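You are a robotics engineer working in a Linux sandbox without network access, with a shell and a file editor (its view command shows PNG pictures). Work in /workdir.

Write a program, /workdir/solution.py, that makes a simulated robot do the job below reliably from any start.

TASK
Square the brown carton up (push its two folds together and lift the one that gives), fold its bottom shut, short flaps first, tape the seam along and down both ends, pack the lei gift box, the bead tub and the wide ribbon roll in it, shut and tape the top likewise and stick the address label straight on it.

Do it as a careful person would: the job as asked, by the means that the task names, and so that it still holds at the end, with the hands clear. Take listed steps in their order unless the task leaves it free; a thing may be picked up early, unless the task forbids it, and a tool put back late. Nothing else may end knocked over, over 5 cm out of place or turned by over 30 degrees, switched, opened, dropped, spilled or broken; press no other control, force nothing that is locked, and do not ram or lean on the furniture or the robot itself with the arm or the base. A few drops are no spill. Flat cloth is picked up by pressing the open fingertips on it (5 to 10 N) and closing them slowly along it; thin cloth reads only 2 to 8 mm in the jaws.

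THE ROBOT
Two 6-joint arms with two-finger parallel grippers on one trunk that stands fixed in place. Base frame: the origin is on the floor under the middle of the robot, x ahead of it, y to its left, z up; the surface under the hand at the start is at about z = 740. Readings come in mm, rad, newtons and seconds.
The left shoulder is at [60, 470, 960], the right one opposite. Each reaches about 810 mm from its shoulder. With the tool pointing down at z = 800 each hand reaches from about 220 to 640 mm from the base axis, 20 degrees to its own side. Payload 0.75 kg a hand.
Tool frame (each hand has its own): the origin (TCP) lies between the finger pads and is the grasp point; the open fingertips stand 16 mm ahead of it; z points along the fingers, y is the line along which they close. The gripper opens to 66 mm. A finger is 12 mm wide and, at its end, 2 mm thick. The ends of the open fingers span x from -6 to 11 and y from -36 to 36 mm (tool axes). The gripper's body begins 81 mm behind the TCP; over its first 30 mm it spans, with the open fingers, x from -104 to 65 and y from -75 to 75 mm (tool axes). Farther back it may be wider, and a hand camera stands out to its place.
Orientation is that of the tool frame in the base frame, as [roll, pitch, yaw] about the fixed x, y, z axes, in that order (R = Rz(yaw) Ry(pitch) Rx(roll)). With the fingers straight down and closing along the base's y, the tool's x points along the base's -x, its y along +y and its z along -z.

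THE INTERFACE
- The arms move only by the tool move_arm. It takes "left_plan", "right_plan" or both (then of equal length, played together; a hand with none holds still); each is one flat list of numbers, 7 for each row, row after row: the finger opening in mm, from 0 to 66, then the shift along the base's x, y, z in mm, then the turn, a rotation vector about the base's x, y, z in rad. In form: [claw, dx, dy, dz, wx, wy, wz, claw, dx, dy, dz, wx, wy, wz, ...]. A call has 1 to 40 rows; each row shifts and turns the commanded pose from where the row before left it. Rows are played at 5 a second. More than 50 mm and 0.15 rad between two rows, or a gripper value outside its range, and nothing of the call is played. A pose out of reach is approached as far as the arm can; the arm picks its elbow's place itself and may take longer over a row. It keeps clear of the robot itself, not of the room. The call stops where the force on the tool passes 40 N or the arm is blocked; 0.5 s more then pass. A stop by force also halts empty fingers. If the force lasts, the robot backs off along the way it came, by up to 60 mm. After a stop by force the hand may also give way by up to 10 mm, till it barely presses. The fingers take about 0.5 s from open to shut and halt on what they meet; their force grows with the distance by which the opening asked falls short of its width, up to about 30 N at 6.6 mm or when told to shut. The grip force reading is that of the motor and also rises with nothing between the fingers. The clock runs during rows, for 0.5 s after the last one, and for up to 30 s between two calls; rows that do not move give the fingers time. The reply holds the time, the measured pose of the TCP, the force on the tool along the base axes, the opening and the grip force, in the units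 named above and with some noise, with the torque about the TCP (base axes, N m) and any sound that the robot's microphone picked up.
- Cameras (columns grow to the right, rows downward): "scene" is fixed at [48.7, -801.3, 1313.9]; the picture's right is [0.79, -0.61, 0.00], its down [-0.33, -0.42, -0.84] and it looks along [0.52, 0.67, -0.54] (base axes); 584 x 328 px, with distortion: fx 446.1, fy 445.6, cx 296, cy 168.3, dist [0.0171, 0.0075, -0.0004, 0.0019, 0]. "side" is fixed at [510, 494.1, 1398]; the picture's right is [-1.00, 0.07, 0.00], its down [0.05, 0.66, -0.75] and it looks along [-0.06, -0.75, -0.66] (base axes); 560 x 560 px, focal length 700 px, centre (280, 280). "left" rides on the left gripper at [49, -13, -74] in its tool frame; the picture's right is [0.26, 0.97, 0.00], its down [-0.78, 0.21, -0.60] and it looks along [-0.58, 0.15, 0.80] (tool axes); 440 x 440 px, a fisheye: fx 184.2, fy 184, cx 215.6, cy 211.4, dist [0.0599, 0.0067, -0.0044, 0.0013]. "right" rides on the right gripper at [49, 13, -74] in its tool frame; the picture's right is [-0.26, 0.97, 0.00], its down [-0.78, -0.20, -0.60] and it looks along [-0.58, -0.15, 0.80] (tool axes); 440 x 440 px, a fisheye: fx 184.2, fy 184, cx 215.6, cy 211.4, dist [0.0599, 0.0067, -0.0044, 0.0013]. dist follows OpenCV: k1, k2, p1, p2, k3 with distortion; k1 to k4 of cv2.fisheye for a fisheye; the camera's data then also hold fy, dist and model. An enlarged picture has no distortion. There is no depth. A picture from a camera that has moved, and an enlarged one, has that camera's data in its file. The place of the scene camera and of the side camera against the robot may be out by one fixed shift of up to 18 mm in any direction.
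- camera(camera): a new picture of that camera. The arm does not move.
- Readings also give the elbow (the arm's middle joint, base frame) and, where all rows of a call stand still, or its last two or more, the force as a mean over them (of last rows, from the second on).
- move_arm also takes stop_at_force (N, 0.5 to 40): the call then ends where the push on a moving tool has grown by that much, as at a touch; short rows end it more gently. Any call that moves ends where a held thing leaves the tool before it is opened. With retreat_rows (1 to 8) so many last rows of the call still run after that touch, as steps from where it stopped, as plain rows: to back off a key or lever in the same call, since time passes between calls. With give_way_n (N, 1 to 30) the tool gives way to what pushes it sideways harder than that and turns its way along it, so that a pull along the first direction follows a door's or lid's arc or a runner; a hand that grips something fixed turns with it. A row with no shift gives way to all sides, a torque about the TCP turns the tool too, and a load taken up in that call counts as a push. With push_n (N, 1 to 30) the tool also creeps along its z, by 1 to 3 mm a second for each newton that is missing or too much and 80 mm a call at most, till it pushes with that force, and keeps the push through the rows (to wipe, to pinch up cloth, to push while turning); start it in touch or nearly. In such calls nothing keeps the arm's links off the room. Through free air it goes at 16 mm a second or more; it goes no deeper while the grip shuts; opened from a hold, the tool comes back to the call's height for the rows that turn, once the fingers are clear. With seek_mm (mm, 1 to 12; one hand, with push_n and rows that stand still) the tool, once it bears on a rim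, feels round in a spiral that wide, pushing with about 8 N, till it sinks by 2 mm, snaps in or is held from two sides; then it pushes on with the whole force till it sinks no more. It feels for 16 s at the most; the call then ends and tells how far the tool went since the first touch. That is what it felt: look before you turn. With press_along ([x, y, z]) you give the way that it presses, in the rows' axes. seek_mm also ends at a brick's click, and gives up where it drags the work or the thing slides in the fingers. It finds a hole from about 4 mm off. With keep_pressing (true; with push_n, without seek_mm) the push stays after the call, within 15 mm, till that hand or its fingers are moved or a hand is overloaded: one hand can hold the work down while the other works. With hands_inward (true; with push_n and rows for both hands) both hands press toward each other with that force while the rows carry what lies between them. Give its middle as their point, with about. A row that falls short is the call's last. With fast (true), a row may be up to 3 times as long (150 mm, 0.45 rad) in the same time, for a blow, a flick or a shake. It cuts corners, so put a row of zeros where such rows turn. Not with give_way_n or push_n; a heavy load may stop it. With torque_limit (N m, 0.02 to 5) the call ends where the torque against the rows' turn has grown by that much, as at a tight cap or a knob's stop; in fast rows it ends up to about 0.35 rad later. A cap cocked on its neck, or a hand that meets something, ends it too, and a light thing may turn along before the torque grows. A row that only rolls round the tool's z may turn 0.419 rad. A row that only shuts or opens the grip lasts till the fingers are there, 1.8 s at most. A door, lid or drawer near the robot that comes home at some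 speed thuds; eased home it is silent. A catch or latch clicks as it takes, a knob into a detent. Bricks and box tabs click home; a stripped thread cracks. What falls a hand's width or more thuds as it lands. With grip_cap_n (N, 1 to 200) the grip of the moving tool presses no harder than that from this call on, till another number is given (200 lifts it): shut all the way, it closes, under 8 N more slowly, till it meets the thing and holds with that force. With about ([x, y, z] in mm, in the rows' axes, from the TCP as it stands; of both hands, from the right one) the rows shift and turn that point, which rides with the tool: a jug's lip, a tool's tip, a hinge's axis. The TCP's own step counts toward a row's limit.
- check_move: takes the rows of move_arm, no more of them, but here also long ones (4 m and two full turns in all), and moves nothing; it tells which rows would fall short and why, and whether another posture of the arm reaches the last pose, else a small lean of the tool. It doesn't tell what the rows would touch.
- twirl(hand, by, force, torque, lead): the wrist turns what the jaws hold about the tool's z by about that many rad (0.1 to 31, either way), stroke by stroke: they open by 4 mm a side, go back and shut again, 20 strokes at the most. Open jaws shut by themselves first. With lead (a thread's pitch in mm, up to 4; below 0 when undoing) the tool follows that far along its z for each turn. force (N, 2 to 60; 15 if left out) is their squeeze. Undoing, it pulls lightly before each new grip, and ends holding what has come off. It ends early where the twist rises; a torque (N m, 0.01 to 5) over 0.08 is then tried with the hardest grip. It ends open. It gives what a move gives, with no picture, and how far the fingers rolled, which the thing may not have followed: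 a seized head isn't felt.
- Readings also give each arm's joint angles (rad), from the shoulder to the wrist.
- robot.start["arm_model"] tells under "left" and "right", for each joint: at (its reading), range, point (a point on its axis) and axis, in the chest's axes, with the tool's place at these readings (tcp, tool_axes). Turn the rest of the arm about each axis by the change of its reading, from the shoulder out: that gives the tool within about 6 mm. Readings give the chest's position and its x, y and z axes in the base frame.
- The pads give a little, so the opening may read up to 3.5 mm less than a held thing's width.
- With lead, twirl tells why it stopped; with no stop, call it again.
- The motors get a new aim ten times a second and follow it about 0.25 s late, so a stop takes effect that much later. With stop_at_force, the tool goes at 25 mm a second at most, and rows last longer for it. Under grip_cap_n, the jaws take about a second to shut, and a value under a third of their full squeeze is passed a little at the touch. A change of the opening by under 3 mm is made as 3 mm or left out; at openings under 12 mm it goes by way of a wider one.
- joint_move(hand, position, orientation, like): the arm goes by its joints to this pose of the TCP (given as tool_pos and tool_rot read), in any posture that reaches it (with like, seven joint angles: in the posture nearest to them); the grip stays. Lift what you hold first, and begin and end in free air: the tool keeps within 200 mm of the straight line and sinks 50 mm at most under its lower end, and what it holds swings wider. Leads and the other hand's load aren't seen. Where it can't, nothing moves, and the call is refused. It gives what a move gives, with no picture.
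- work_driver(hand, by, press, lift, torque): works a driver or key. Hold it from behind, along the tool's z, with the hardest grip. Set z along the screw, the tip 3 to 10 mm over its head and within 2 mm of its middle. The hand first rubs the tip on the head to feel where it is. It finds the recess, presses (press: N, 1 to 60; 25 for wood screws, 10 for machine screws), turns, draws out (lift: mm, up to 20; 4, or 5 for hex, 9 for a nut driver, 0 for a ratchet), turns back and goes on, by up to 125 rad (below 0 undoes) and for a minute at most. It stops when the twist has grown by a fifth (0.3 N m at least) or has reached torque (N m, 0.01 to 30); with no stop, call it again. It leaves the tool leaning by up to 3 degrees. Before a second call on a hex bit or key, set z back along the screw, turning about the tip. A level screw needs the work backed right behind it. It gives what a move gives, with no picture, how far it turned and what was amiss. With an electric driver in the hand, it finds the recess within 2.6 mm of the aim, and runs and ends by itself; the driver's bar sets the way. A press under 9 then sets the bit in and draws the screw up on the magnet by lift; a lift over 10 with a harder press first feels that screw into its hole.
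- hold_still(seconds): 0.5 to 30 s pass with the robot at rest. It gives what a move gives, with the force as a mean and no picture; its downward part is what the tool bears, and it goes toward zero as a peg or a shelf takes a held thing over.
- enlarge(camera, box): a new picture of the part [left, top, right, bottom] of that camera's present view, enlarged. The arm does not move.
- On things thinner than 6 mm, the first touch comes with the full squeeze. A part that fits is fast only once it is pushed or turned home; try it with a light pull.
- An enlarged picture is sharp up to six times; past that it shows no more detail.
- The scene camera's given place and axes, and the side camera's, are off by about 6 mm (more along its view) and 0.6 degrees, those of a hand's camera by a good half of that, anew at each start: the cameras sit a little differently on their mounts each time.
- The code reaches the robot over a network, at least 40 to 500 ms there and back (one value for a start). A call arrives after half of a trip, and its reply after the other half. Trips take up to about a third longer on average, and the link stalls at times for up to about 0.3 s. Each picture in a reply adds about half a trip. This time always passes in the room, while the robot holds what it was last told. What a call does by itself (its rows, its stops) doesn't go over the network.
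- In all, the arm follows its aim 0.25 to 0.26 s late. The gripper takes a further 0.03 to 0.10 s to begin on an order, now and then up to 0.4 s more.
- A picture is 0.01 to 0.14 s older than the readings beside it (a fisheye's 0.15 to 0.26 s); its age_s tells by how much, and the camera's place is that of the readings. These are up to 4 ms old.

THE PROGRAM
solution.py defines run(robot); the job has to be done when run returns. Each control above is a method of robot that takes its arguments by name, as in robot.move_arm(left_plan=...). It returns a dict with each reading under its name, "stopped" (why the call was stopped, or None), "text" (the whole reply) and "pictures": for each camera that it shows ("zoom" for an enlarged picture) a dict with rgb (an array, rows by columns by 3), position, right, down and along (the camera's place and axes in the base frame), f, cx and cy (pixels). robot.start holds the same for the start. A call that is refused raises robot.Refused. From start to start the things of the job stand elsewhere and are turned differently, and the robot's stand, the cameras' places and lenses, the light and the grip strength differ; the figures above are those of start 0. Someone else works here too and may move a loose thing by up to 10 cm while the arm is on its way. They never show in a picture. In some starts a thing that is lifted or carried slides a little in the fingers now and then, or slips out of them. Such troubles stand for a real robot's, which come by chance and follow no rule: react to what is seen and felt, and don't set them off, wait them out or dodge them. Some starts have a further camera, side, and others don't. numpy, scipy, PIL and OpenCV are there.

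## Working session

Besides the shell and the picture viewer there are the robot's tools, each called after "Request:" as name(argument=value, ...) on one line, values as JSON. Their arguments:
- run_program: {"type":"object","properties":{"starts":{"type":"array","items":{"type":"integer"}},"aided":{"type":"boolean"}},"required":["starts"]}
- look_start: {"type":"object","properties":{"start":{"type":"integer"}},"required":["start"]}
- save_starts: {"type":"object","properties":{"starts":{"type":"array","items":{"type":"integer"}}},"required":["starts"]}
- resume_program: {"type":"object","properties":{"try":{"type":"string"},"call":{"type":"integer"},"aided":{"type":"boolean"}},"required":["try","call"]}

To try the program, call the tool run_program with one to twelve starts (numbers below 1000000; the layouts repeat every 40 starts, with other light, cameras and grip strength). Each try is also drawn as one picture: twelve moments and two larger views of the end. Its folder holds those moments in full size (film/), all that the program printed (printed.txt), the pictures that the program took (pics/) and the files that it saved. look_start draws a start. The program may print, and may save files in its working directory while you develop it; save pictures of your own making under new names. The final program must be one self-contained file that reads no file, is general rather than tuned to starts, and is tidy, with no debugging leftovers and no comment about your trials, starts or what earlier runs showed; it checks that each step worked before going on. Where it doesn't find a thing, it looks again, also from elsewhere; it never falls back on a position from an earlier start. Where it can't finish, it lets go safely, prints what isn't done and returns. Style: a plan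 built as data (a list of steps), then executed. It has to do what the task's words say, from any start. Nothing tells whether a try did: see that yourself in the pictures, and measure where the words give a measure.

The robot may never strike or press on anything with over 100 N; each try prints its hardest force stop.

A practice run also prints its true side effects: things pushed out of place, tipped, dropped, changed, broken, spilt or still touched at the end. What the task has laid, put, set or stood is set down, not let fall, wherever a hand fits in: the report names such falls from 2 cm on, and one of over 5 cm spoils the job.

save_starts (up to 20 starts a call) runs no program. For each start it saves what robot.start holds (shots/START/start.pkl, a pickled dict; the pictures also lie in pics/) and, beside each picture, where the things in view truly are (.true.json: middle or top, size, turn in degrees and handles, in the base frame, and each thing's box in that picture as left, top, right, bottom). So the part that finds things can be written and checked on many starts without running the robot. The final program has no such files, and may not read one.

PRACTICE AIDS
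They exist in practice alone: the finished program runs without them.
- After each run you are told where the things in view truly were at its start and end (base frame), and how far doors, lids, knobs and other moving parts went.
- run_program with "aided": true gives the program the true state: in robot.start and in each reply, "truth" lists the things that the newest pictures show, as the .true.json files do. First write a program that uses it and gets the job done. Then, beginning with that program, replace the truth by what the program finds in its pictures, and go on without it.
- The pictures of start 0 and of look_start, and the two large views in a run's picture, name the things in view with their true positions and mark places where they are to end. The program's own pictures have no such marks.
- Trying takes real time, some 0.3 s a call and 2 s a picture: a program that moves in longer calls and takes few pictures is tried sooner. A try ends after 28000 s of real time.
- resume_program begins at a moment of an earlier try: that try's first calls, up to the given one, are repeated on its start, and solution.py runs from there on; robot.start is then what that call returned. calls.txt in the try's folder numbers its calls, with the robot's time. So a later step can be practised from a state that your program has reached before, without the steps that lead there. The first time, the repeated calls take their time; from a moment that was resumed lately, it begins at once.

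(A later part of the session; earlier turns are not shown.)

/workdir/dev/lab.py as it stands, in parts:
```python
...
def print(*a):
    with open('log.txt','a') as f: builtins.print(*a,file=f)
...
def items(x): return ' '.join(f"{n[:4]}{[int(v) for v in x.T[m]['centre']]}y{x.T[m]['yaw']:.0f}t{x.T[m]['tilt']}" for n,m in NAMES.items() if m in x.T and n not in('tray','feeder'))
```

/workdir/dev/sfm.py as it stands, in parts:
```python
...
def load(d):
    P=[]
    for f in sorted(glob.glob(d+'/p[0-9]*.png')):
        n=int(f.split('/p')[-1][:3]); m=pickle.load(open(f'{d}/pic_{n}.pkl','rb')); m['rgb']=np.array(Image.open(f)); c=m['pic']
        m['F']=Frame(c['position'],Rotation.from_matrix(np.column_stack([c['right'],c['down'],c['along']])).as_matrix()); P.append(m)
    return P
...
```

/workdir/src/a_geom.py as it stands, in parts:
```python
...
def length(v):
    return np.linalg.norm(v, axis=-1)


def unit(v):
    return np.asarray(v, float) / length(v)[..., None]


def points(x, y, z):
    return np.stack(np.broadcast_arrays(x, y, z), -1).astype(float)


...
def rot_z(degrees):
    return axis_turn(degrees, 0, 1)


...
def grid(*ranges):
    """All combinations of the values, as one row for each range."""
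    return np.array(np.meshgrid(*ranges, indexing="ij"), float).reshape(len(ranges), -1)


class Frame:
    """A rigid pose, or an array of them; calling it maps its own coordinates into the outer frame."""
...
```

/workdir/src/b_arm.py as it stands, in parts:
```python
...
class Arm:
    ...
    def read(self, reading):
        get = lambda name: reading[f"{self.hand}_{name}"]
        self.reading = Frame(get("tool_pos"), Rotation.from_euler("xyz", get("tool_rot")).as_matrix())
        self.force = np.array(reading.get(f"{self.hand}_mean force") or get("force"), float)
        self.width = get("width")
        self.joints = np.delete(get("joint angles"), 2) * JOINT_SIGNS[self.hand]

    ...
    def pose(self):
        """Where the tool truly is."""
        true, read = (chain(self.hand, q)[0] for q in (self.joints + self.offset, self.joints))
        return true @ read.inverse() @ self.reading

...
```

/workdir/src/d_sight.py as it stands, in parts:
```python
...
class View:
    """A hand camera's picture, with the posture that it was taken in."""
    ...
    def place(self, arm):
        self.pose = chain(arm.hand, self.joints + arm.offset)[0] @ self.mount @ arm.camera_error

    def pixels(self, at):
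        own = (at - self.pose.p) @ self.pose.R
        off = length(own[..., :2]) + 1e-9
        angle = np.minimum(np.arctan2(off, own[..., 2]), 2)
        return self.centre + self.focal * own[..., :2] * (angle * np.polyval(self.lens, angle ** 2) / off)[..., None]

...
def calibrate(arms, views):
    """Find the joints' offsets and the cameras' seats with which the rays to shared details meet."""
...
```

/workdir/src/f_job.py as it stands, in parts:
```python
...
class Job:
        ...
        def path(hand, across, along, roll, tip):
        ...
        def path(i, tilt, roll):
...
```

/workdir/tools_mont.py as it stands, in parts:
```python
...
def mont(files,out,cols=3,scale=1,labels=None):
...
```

```bash
cd /workdir && for r in 047 048 050 052 108; do echo "#### $r"; cat runs/${r}_start16/solution.py; done; cat last.sh tools_mont.py
```

```text
#### 047
import sys; sys.path.insert(0,'/workdir/dev')
from lab import *
@guarded
def run(robot):
    x=X(robot); x.cal(16); L=x['left']; R=x['right']; x.quiet=True
    x.move(right=Frame((440,-450,930),lean(0,0))); x.pic('right')
    g=x.T['red tape gun']; G=Frame(g['centre'],rot_z(g['yaw'])); D=lean(g['yaw'],0); p=G(-43,-17,-4); x.k['gun']=G.shifted(V(0,-170,0))
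    x.move(right=Aim(Frame(p+V(0,0,50),D),50)); x.move(right=Frame(p,D),speed=70); x.move(right=Aim(grip=0),wait=2)
    x.move(right=[Frame(p+V(0,0,80),D),Frame(p+V(0,-170,80),D),Frame(p+V(0,-170,1),D)],speed=80); x.move(right=[Aim(grip=50),Aim(),Aim(),Frame(p+V(0,-170,130),D)])
    C=Frame((479,-87,0),rot_z(-92))@Frame((-110,-127,0)); A=rot_z(-2); u,v=C.R[:,0],C.R[:,1]; x.quiet=False
    RL=A@aimed((0.5,-0.25,-1),(1,0,0)); K=(7,0,16); RH=lean(0,0,90); S=70
    x.move(left=L.swing(tipat(C(S,-18,830),RL,K),0),right=R.swing(tipat(C(200,160,850),RH),60))
    x.move(left=tipat(C(S,-18,752),RL,K),right=tipat(C(200,160,760),RH),speed=80)
    x.move(left=Aim(tipat(C(S,-18,741),RL,K),push=(0,0,-3)),right=Aim(tipat(C(200,160,751),RH),push=(0,0,-10)),speed=20); z0=L.pose(K)[2]; zr=R.pose(0,0,16)[2]-12; print('z0',z0,zr)
    h=5
    for k in range(4):
        x.move(left=tipat(C(S,-18,z0+h),RL,K),speed=20); x.settle('left',within=1,tries=2)
        x.move(left=Aim(tipat(C(S,5,z0+h),RL,K),push=1.5*v),speed=15)
        p=L.pose(K)
        x.move(left=Aim(tipat((p[0],p[1],z0),RL,K),push=(1.5,0,-4)),speed=15)
        d=L.pose(K)[2]-z0; print('h',h,'d',d,C.inverse()(L.pose(K)))
        x.pic('left',[180,140,260,220])
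        if 1.2<d<5: break
        h+=2 if d<=1.2 else -2
        x.move(left=tipat((p[0]-5,p[1],z0+d+4),RL,K),speed=20)
    RR=lean(90,48,90); N=(0,25*np.sign(-RR[2,1]),16); z0=zr; x.k.update(z0=z0)
    def look(): x.zoom('side',C(185,100,800),260)
    def arc(a,F=(0,2,0),t=22,r=140):
        c,s=np.cos(np.radians(a)),np.sin(np.radians(a))
        return Aim(tipat(C(215+r*c+3*s,t,z0+3+r*s-3*c),RR,N),push=F)
    x.move(left=Aim(push=(1,0,-12)),right=R.aim.pose.shifted(80*UP)); x.quiet=True
    x.move(right=R.swing(tipat(C(382,22,800),RR,N),50)); x.move(right=tipat(C(382,22,z0+9),RR,N),speed=60); x.quiet=False
    x.move(right=[Aim(tipat(C(s,22,z0),RR,N),push=(0,1.5,-2)) for s in(382,356)],speed=15); x.pic('right')
    x.move(right=[arc(a) for a in (5,10,15,20)],speed=25); look()
    if x.ang("left wall")<8: return
    x.move(right=[arc(a) for a in range(25,51,5)],speed=40); look()
#### 048
import sys; sys.path.insert(0,'/workdir/dev')
from lab import *
@guarded
def run(robot):
    x=X(robot,('047_start16',25)); L=x['left']; R=x['right']; x.quiet=True
    C=Frame((479,-87,0),rot_z(-92))@Frame((-110,-127,0)); u,v=C.R[:,0],C.R[:,1]
    RR=lean(90,48,90); N=(0,25*np.sign(-RR[2,1]),16); z0=741; RL=lean(-90,20,0)
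    def look(): print('L',L.pose(0,0,16),L.force,'R',R.pose.p-R.aim.pose.p,R.force); x.zoom('side',C(150,100,800),260)
    def arc(a,F=(0,0,0),t=127,r=140):
        c,s=np.cos(np.radians(a)),np.sin(np.radians(a))
        return Aim(tipat(C(217+r*c+3*s,t,z0+3+r*s-3*c),RR,N),push=F)
    x.move(right=[arc(a,t=22) for a in range(45,9,-5)],speed=60); look()
    x.move(left=[L.aim.pose.shifted(V(-12,0,10)),L.aim.pose.shifted(V(-12,0,120))],right=[arc(10,t=22,r=165),arc(10,r=165),arc(10)])
    x.move(left=L.swing(tipat(C(-15,127,860),RL),50)); x.move(left=tipat(C(-15,127,750),RL),speed=80); x.move(left=Aim(tipat(C(-7,127,742),RL),push=(0,0,-6)),speed=20)
    x.move(right=[arc(a,(0,2,-a/45),r=140-a/10) for a in range(15,91,5)],speed=50); look()
    x.move(right=[arc(a) for a in range(90,39,-5)],speed=50); look()
    x.robot.hold_still(seconds=20); look()
    x.move(right=[arc(a,(0,2,-a/45),r=140-a/10) for a in range(40,91,5)],speed=50)
    x.move(right=arc(90,(0,2,-10),r=115),speed=30); x.move(left=tipat(C(-120,127,860),RL)); look()
    x.move(right=[arc(a,(0,2,-8),r=115-(a-90)/5) for a in range(90,121,5)],speed=40); look()
    x.move(right=[arc(a,r=125) for a in range(115,64,-5)],speed=40); look()
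#### 050
import sys; sys.path.insert(0,'/workdir/dev')
from lab import *
@guarded
def run(robot):
    x=X(robot,('048_start16',27)); L=x['left']; R=x['right']; x.quiet=True
    C=Frame((479,-87,0),rot_z(-92))@Frame((-110,-127,0)); u,v=C.R[:,0],C.R[:,1]; K=(7,0,16)
    RR=lean(90,48,90); N=(0,25*np.sign(-RR[2,1]),16); z0=741; RL=lean(-20,52,60); K=min([(a,b,16) for a in(-3,7) for b in(-2,2)],key=lambda k:(RL@k)[2])
    def look(): print('L',L.pose(K),L.force,'R',R.pose.p-R.aim.pose.p,R.force); x.zoom('side',C(150,100,800),260)
    def arc(a,F=(0,0,0),t=22,r=140):
        c,s=np.cos(np.radians(a)),np.sin(np.radians(a))
        return Aim(tipat(C(217+r*c+3*s,t,z0+3+r*s-3*c),RR,N),push=F)
    x.move(left=[L.aim.pose.shifted(V(-4,0,8)),tipat(C(110,0,753),RL,K),tipat(C(110,12,748),RL,K)],speed=60)
    x.move(left=Aim(tipat(C(110,12,743),RL,K),push=(0,0,-14)),speed=20); look()
    for top in (90,122):
        x.move(right=[arc(a,(0,2,0),r=133) for a in np.linspace(15 if top==90 else 45,top,16)],speed=50); look()
        x.move(right=[arc(a,r=133) for a in np.linspace(top,top-45,8)],speed=50); look()
        x.robot.hold_still(seconds=20); look()
#### 052
import sys; sys.path.insert(0,'/workdir/dev')
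from lab import *
@guarded
def run(robot):
    x=X(robot,('050_start16',30)); L=x['left']; R=x['right']; x.quiet=True
    C=Frame((479,-87,0),rot_z(-92))@Frame((-110,-127,0)); u,v=C.R[:,0],C.R[:,1]; K=(7,0,16)
    RR=lean(90,48,90); N=(0,25*np.sign(-RR[2,1]),16); z0=741
    def look(): print('R',R.pose.p-R.aim.pose.p,R.force); x.zoom('side',C(150,100,800),260)
    def arc(a,F=(0,0,0),t=22,r=133):
        c,s=np.cos(np.radians(a)),np.sin(np.radians(a))
        return Aim(tipat(C(217+r*c+3*s,t,z0+3+r*s-3*c),RR,N),push=F)
    lo=15
    for top,hold in ((130,5),(130,10),(130,20),(130,30),(130,30)):
        x.move(right=[arc(a,(0,2,0)) for a in np.linspace(lo,top,12)],speed=130); look()
        if hold: x.robot.hold_still(seconds=hold)
        lo=30
        x.move(right=[arc(a) for a in np.linspace(top,lo,12)],speed=130); look()
    x.robot.hold_still(seconds=30); look()
#### 108
import sys; sys.path.insert(0,'/workdir/dev')
from lab import *
@guarded
def run(robot):
    x=X(robot,('107_start16',560)); L=x['left']; R=x['right']; x.quiet=True
    j=job(x); room=j.room; box=j.carton.pose; del room.things['label']
    goal=box@Frame((0,37,TOP))
    def note(s=1):
        x.zoom('side',goal(-15,0,10),95,False); t=x.T.get('address label')
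        if s: x.zoom('scene',goal(-15,0,15),65,False)
        say(x.robot.n,t and (goal.inverse()(V(*t['centre'])),t['yaw']+90-box.yaw,t['tilt'],t['foot_top_z']),L.width,L.force,goal.inverse()(L.pose(TIP)))
    def at(dx,z,g=0): return j.pinching_label(goal@Frame((dx,0,z)),*j.label_hold,g)
    x.move(left=moved(L.aim,90*UP)); j.park('right')
    room.travel(left=at(21,100)); x.move(left=at(21,72)); x.settle('left'); note()
    for dx,z in ((17,54),(7,30),(0,3)):
        x.move(left=at(dx,z),speed=30,wait=1); note()
    def path(h,t,r): return [Aim(touching(goal(px,0,0),lean(box.yaw+h,t,r),-UP),40,-6*UP) for px in (45,0)]
    P=room.choose('right',path,grid((180,),(10,20,30),(0,180)),least=-9)
    room.travel(right=moved(P[0],30*UP))
    for p in P[::-1]: x.move(right=[moved(p,15*UP),moved(p,0),p,p,p],speed=50); note(0); x.move(right=moved(p,15*UP)) if p is P[1] else 0
    x.move(left=[at(0,7,10)]*5); note(0)
    x.move(left=at(-12,8,10),speed=20,wait=1); note(0)
    x.move(left=at(-40,14,10),speed=30,wait=1); note(0)
    x.move(right=moved(P[0],80*UP),left=at(-60,60,10)); note()
#!/bin/bash
# last.sh [cols scale] : print last run's output, montage of own pictures
d=$(ls -d runs/* | sort -V | tail -1); echo $d; cat $d/log.txt | cut -c1-260
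python3 tools_mont.py tmp/m.png ${1:-3} ${2:-1} $d/p[0-9]*.png; date
import sys,numpy as np
from PIL import Image,ImageDraw
def mont(files,out,cols=3,scale=1,labels=None):
    ims=[Image.open(f).convert('RGB') if isinstance(f,str) else Image.fromarray(f) for f in files]
    w=max(i.width for i in ims);h=max(i.height for i in ims)
    w=int(w*scale);h=int(h*scale)
    rows=(len(ims)+cols-1)//cols
    M=Image.new('RGB',(w*cols,h*rows))
    for k,i in enumerate(ims):
        i=i.resize((int(i.width*scale),int(i.height*scale)),Image.LANCZOS)
        l=labels[k] if labels else (files[k][-28:] if isinstance(files[k],str) else str(k))
        d=ImageDraw.Draw(i);d.rectangle([0,0,6*len(l)+4,11],fill=(0,0,0));d.text((2,0),l,fill=(255,255,0))
        M.paste(i,((k%cols)*w,(k//cols)*h))
    M.save(out)
if __name__=='__main__':
    mont(sys.argv[4:],sys.argv[1],int(sys.argv[2]),float(sys.argv[3]))
```

```bash
cd /workdir && ls runs/109_start0 | tr '\n' ' ' | cut -c1-900; python3 - <<'E'
import pickle,glob
for s in (0,):
    fs=sorted(glob.glob(f'runs/109_start{s}/pic_*.pkl'),key=lambda f:int(f.split('_')[-1][:-4]))
    T={}
    for f in fs: T.update(pickle.load(open(f,'rb'))['T'])
    for n,t in T.items():
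        if 'flap' not in n: print(t)
E
python3 tools_mont.py tmp/m.png 3 1.2 $(ls runs/109_start0/p1*.png | tail -6)
```

```text
calls.txt film film.png log.txt p003_left.png p004_right.png p007_left.png p008_right.png p011_left.png p012_right.png p015_left.png p016_right.png p020_left.png p021_right.png p024_left.png p025_right.png p028_left.png p029_right.png p039_left.png p040_right.png p044_left.png p045_right.png p049_left.png p050_right.png p054_left.png p055_right.png p059_left.png p060_right.png p064_left.png p065_right.png p074_left.png p075_right.png p078_left.png p079_right.png p082_left.png p083_right.png p086_left.png p087_right.png p090_left.png p091_right.png p094_left.png p095_right.png p098_left.png p099_right.png p102_left.png p103_right.png p106_left.png p107_right.png p110_left.png p111_right.png pic_102.pkl pic_103.pkl pic_106.pkl pic_107.pkl pic_11.pkl pic_110.pkl pic_111.pkl pic_12.pkl pic_15.pkl pic_16.pkl pic_20.pkl pic_21.pkl pic_24.pkl pic_25.pkl pic_28.pkl pic_29.pkl pic_3.pkl pic_39.pk
{'name': 'brown carton', 'centre': [479.0, -214.0, 742.0], 'size': [220.0, 101.0, 4.0], 'yaw': -106.0, 'tilt': 0, 'foot_top_z': [740.0, 743.0]}
{'name': 'lei gift box', 'centre': [385.0, 120.0, 763.0], 'size': [125.0, 52.0, 38.0], 'yaw': -3.0, 'tilt': 0, 'foot_top_z': [744.0, 782.0]}
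{'name': 'brown carton inside', 'top': [436.0, -202.0, 818.0], 'size': [208.0, 138.0], 'yaw': -106.0}
{'name': 'bead tub', 'centre': [337.0, 49.0, 767.0], 'size': [48.0, 48.0, 46.0], 'yaw': -5.0, 'tilt': 0, 'foot_top_z': [744.0, 790.0]}
{'name': 'wide ribbon roll', 'centre': [419.0, 42.0, 764.0], 'size': [52.0, 52.0, 40.0], 'yaw': -15.0, 'tilt': 0, 'foot_top_z': [744.0, 784.0]}
{'name': 'address label', 'centre': [539.0, 20.0, 815.0], 'size': [76.0, 114.0, 0.0], 'yaw': -90.0, 'tilt': 0, 'foot_top_z': [814.0, 816.0]}
{'name': 'brown carton left wall', 'centre': [489.0, -180.0, 748.0], 'moves': 'turns', 'axis': [-0.96, 0.28, 0.0], 'pivot': [468.0, -252.0, 749.0], 'now': 2.0, 'shut_open': [90.0, 0.0]}
{'name': 'brown carton back wall', 'centre': [438.0, -358.0, 751.0], 'moves': 'turns', 'axis': [-0.96, 0.28, 0.0], 'pivot': [407.0, -464.0, 749.0], 'now': 178.0, 'shut_open': [90.0, 0.0]}
{'name': 'brown carton right wall', 'centre': [428.0, -392.0, 744.0], 'moves': 'turns', 'axis': [-0.96, 0.28, 0.0], 'pivot': [449.0, -320.0, 743.0], 'now': 2.0, 'shut_open': [90.0, 0.0]}
{'name': 'order tray', 'centre': [382.0, 80.0, 746.0], 'size': [190.0, 160.0, 12.0], 'yaw': -5.0, 'tilt': 0, 'foot_top_z': [740.0, 752.0]}
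{'name': 'label feeder', 'centre': [565.0, 20.0, 777.0], 'size': [120.0, 118.0, 75.0], 'yaw': -90.0, 'tilt': 0, 'foot_top_z': [740.0, 815.0]}
{'name': 'red tape gun', 'centre': [455.0, -620.0, 769.0], 'size': [307.0, 125.0, 58.0], 'yaw': 0.0, 'tilt': 0, 'foot_top_z': [740.0, 798.0], 'handles': [[361.0, -637.0, 769.0]]}
{'name': 'carton leaflet', 'centre': [745.0, -300.0, 873.0], 'size': [420.0, 193.0, 265.0], 'yaw': -90.0, 'tilt': 0, 'foot_top_z': [740.0, 1005.0]}
```

View /workdir/tmp/m.png

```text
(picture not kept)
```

```bash
cd /workdir && cat > dev/data.py <<'E'
import sys,glob,pickle,time,os; sys.path[:0]=['/workdir/src','/workdir']
from d_sight import *
from PIL import Image
np.set_printoptions(precision=2,suppress=True,linewidth=200)
STARTS=(0,4,6,10,11,13,15,20,25,27,30,39)
def load(d,cal=None):
    Vs=[]; arms={}; T={}
    for f in sorted(glob.glob(d+'/p[0-9]*.png')):
        n=int(f.split('/p')[-1].split('_')[0]); m=pickle.load(open(f'{d}/pic_{n}.pkl','rb')); T.update(m['T'])
        if m['cam'] in HANDS and 'dist' in m['pic']:
            arms[m['cam']]=a=Arm(m['cam'],m['r']); v=View(dict(m['pic'],rgb=np.array(Image.open(f))),a); v.n=n; v.r=m['r']; v.T=m['T']; Vs.append(v)
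    c=(cal or d)+'/cal.pkl'
    if not os.path.exists(c):
        calibrate(arms,Vs); pickle.dump({h:(a.offset,a.camera_error) for h,a in arms.items()},open(c,'wb'))
    C=pickle.load(open(c,'rb'))
    for h in arms: arms[h].offset,arms[h].camera_error=C[h]
    for v in Vs: v.place(arms[v.hand])
    return Vs,arms,T
E
cat > dev/t_col.py <<'E'
from data import *
import matplotlib; matplotlib.use('Agg'); import matplotlib.pyplot as plt
fig,ax=plt.subplots(1,2,figsize=(18,9)); rng=np.random.default_rng(0)
for s in STARTS:
    Vs,arms,T=load(f'/workdir/runs/109_start{s}'); F=lambda n:Frame(T[n]['centre'],rot_z(T[n]['yaw']))
    W={}
    for h in HANDS:
        L=[]
        for v in Vs:
            if v.hand!=h: continue
            px=v.pixels(points(*grid(range(320,620,10),range(-600,300,10)),740)); px=px[(length(px-v.centre)<200)].round().astype(int); c=v.rgb[px[:,1],px[:,0]].astype(float)
            c=c[(c.min(1)>60)&(c.max(1)<250)&(c.min(1)>0.75*c.max(1))]
            if len(c)>50: L.append(np.median(c,0))
        W[h]=np.median(L,0); print(s,h,W[h],np.percentile(np.array(L)[:,1],[5,95]),np.std(np.log(np.array(L)/np.array(L)[:,1:2]),0),end=' | ')
    print()
    for v in Vs:
        def side(n,r): f=F(n); return f.p+r*unit((v.pose.p-f.p)*(1,1,0))
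        P={'tan':F('brown carton')(30,0,8),'purple':F('lei gift box')(20,22,19),'blue':side('bead tub',24),'magenta':side('wide ribbon roll',26),'red':F('red tape gun')(-100,-17,15),'salmon':F('red tape gun')(35,8,28),'orange':F('red tape gun')(35,54,24),'yellow':F('wide ribbon roll')(18,0,20),'cyan':F('address label')(33,50,0),'black':F('label feeder')(50,30,37),'gray':F('order tray')(0,-60,-2),'green':F('brown carton')(-130,0,-2)}
        for k,p in P.items():
            u=v.pixels(p)
            if length(u-v.centre)>190 or u[1]>165 or length(p-v.pose.p)>400: continue
            c=v.rgb[int(u[1]+.5),int(u[0]+.5)]/W[v.hand]
            ax[0].plot((c[0]-c[1])/c.sum(),(c[2]-c[1])/c.sum(),'.',color=k,ms=4); ax[1].plot((c[0]-c[2])/c.sum(),c.max(),'.',color=k,ms=4)
for a in ax: a.grid()
plt.tight_layout(); plt.savefig('/workdir/tmp/m.png',dpi=80)
E
cd dev && time python3 t_col.py
```

```text
Traceback (most recent call last):
  File "/workdir/dev/t_col.py", line 2, in <module>
    import matplotlib; matplotlib.use('Agg'); import matplotlib.pyplot as plt
    ^^^^^^^^^^^^^^^^^
ModuleNotFoundError: No module named 'matplotlib'

real	0m0.757s
user	0m0.676s
sys	0m0.103s
```

View /workdir/tmp/m.png

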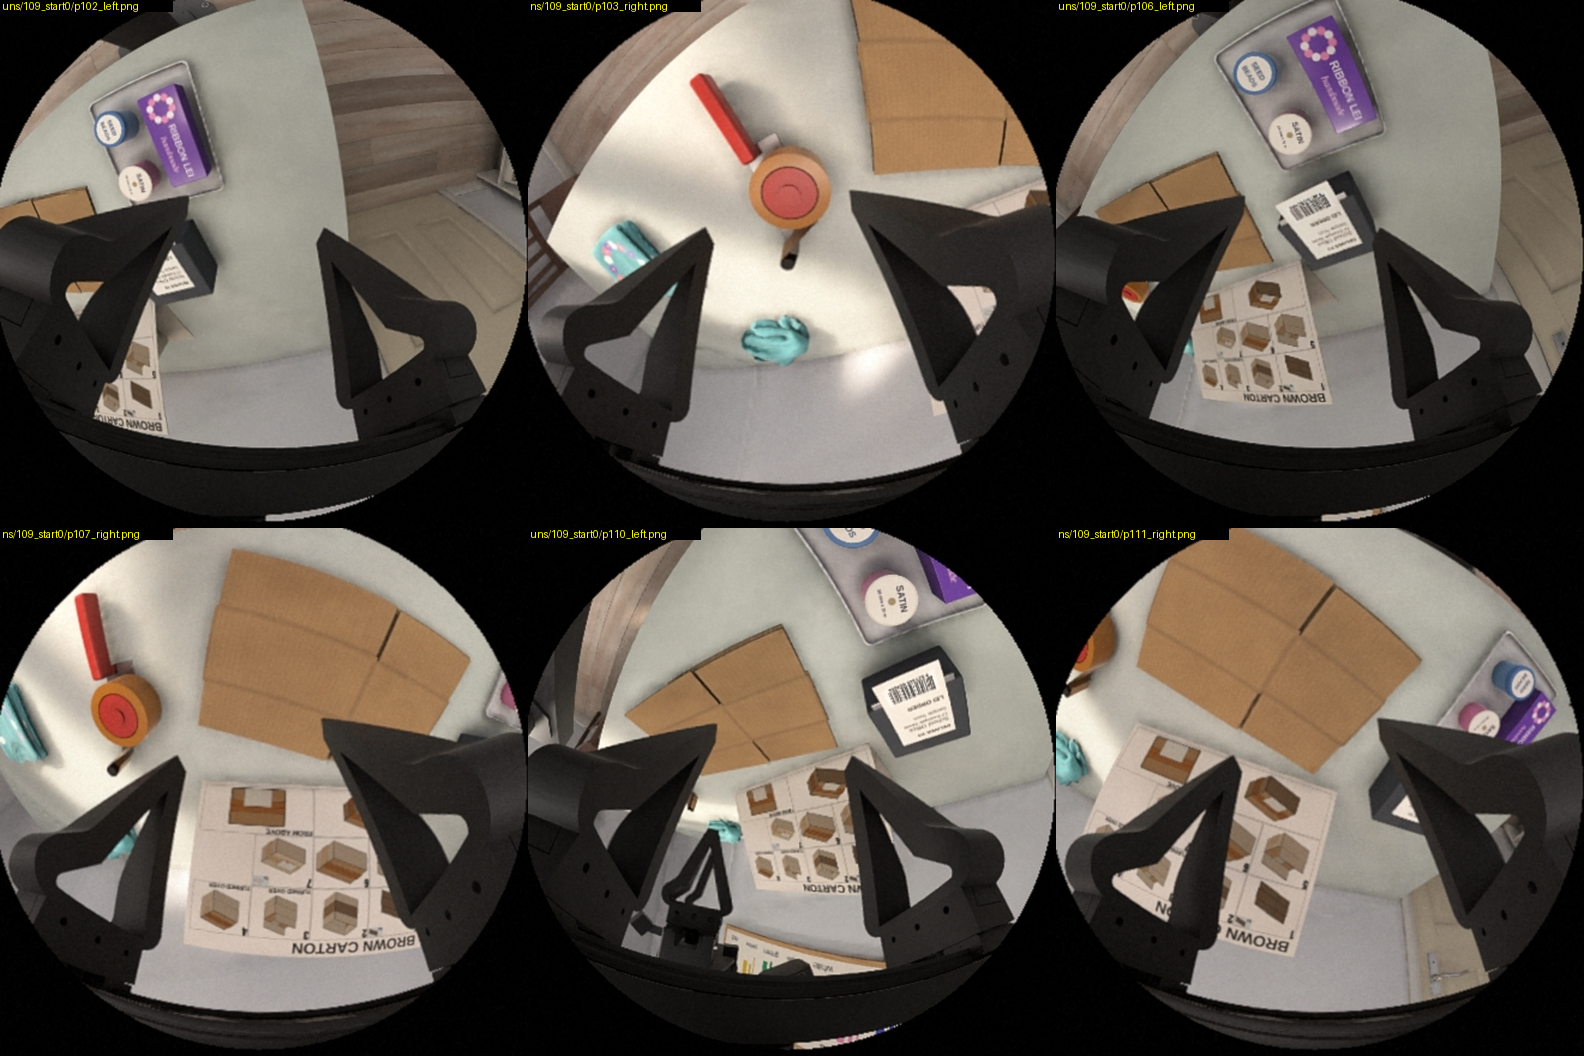

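```bash
cd /workdir/dev && python3 - <<'E'
s=open('t_col.py').read()
s=s.replace("import matplotlib; matplotlib.use('Agg'); import matplotlib.pyplot as plt\nfig,ax=plt.subplots(1,2,figsize=(18,9)); rng=np.random.default_rng(0)","from PIL import ImageDraw\nim=Image.new('RGB',(900,700),'white'); D=ImageDraw.Draw(im); S={}\nfor i in range(10): D.line([i*100,0,i*100,700],fill='black' if i==3 else '#ddd'); D.line([0,i*100,900,i*100],fill='black' if i==4 else '#ddd')")
s=s[:s.index("            ax[0].plot")]+"""            a,b=300+1000*(c[0]-c[1])/c.sum(),400-1000*(c[2]-c[1])/c.sum(); D.ellipse([a-2,b-2,a+2,b+2],fill=k); S.setdefault(k,[]).append([(c[0]-c[1])/c.sum(),(c[2]-c[1])/c.sum(),c.max()])
im.save('/workdir/tmp/m.png')
for k,v in S.items(): print(k,len(v),*np.percentile(v,[15,50,85],axis=0).T)
"""
open('t_col.py','w').write(s)
E
time python3 t_col.py
```

```text
0 left [162. 159. 147.] [142.2 171.9] [0.01 0.   0.  ] | 0 right [185. 179. 167.] [167.3  197.25] [0.01 0.   0.01] | 
4 left [211.  201.5 197. ] [185.3 218. ] [0.01 0.   0.01] | 4 right [212. 213. 214.] [184.5 238.3] [0.   0.   0.01] | 
6 left [199. 208. 207.] [193.75 220.4 ] [0.01 0.   0.  ] | 6 right [194.5 204.  205. ] [182.6  216.05] [0.01 0.   0.01] | 
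10 left [214. 207. 194.] [188.4 218. ] [0.01 0.   0.01] | 10 right [222. 216. 205.] [194.4 228.9] [0.01 0.   0.01] | 
11 left [183. 184. 180.] [171.4 194.9] [0. 0. 0.] | 11 right [210. 213. 209.] [196.  226.9] [0.01 0.   0.01] | 
13 left [203. 211. 205.] [200.15 219.9 ] [0.01 0.   0.01] | 13 right [212. 209. 200.] [199.55 226.5 ] [0.   0.   0.01] | 
15 left [186. 187. 183.] [164.5 197.7] [0.01 0.   0.01] | 15 right [188. 186. 180.] [168.5 203. ] [0.01 0.   0.01] | 
20 left [186.  184.  171.5] [167.2 195.5] [0.01 0.   0.01] | 20 right [183. 194. 184.] [184.65 209.8 ] [0.01 0.   0.01] | 
25 left [178. 181. 181.] [169. 193.] [0.01 0.   0.01] | 25 right [189. 185. 176.] [169.2 197.8] [0.01 0.   0.01] | 
27 left [198. 201. 200.] [175.6 224.6] [0.   0.   0.01] | 27 right [214. 218. 216.] [201.1 238.5] [0. 0. 0.] | 
30 left [185.  175.  164.5] [166.  180.9] [0.01 0.   0.01] | 30 right [189.5 183.  171. ] [164.65 197.6 ] [0.01 0.   0.01] | 
39 left [202. 200. 185.] [184.2 212.9] [0.   0.   0.01] | 39 right [201. 198. 188.] [184.2 229.5] [0.01 0.   0.01] | 
purple 112 [0.06 0.11 0.13] [0.11 0.23 0.27] [0.9  0.99 1.17]
orange 60 [0.08 0.15 0.18] [-0.17 -0.13 -0.06] [0.92 1.07 1.21]
blue 146 [-0.08 -0.04 -0.01] [0.04 0.08 0.11] [0.52 0.65 0.89]
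magenta 149 [0.03 0.12 0.17] [0.01 0.06 0.09] [0.54 0.72 1.12]
yellow 118 [-0.    0.01  0.01] [-0.    0.    0.01] [1.22 1.32 1.44]
tan 113 [0.08 0.09 0.09] [-0.09 -0.09 -0.08] [0.79 0.9  1.  ]
gray 136 [0.   0.01 0.02] [0.01 0.01 0.02] [0.94 1.06 1.25]
cyan 40 [-0.01  0.    0.01] [0.   0.01 0.02] [1.06 1.27 1.41]
black 32 [-0.01 -0.    0.  ] [0.02 0.02 0.03] [0.45 0.49 0.53]
green 86 [-0.01 -0.    0.  ] [-0.01 -0.    0.  ] [1.02 1.09 1.18]
red 54 [0.32 0.38 0.42] [-0.02 -0.02 -0.01] [0.88 1.06 1.24]
salmon 45 [0.22 0.31 0.39] [-0.02 -0.01 -0.  ] [0.99 1.1  1.23]
real	1m34.728s
user	2m26.814s
sys	0m6.452s
```

View /workdir/tmp/m.png

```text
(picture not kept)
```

```bash
cd /workdir/dev && cat > t_plan.py <<'E'
from data import *
from tools_mont import mont
ims=[]
for s in STARTS:
    Vs,arms,T=load(f'/workdir/runs/109_start{s}')
    X,Y=np.meshgrid(np.arange(850,100,-4),np.arange(600,-1000,-4),indexing='ij'); P=points(X,Y,740); S=[]
    for h in HANDS:
        C=np.array([cv2.remap(v.rgb,v.pixels(P).astype('f'),None,cv2.INTER_LINEAR) for v in Vs if v.hand==h]).astype('f')
        c=C[:,(X>320)&(X<620)&(Y>-600)&(Y<300)].reshape(-1,3); c=c[(c.min(1)>110)&(c.max(1)<250)&(c.min(1)>0.75*c.max(1))]; C/=np.median(c,0)
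        C[C.max(-1)<0.55]=np.nan; S.append(C)
    S=np.concatenate(S); M=np.nan_to_num(np.nanmedian(S,0)); M=M.mean(-1,keepdims=True)+(M-M.mean(-1,keepdims=True))*2
    ims.append(np.clip(M*180,0,255).astype('u1'))
mont(ims,'/workdir/tmp/m.png',3,1.3,[str(s) for s in STARTS])
E
time python3 -W ignore t_plan.py
```

```text
real	0m16.916s
user	0m15.752s
sys	0m1.197s
```

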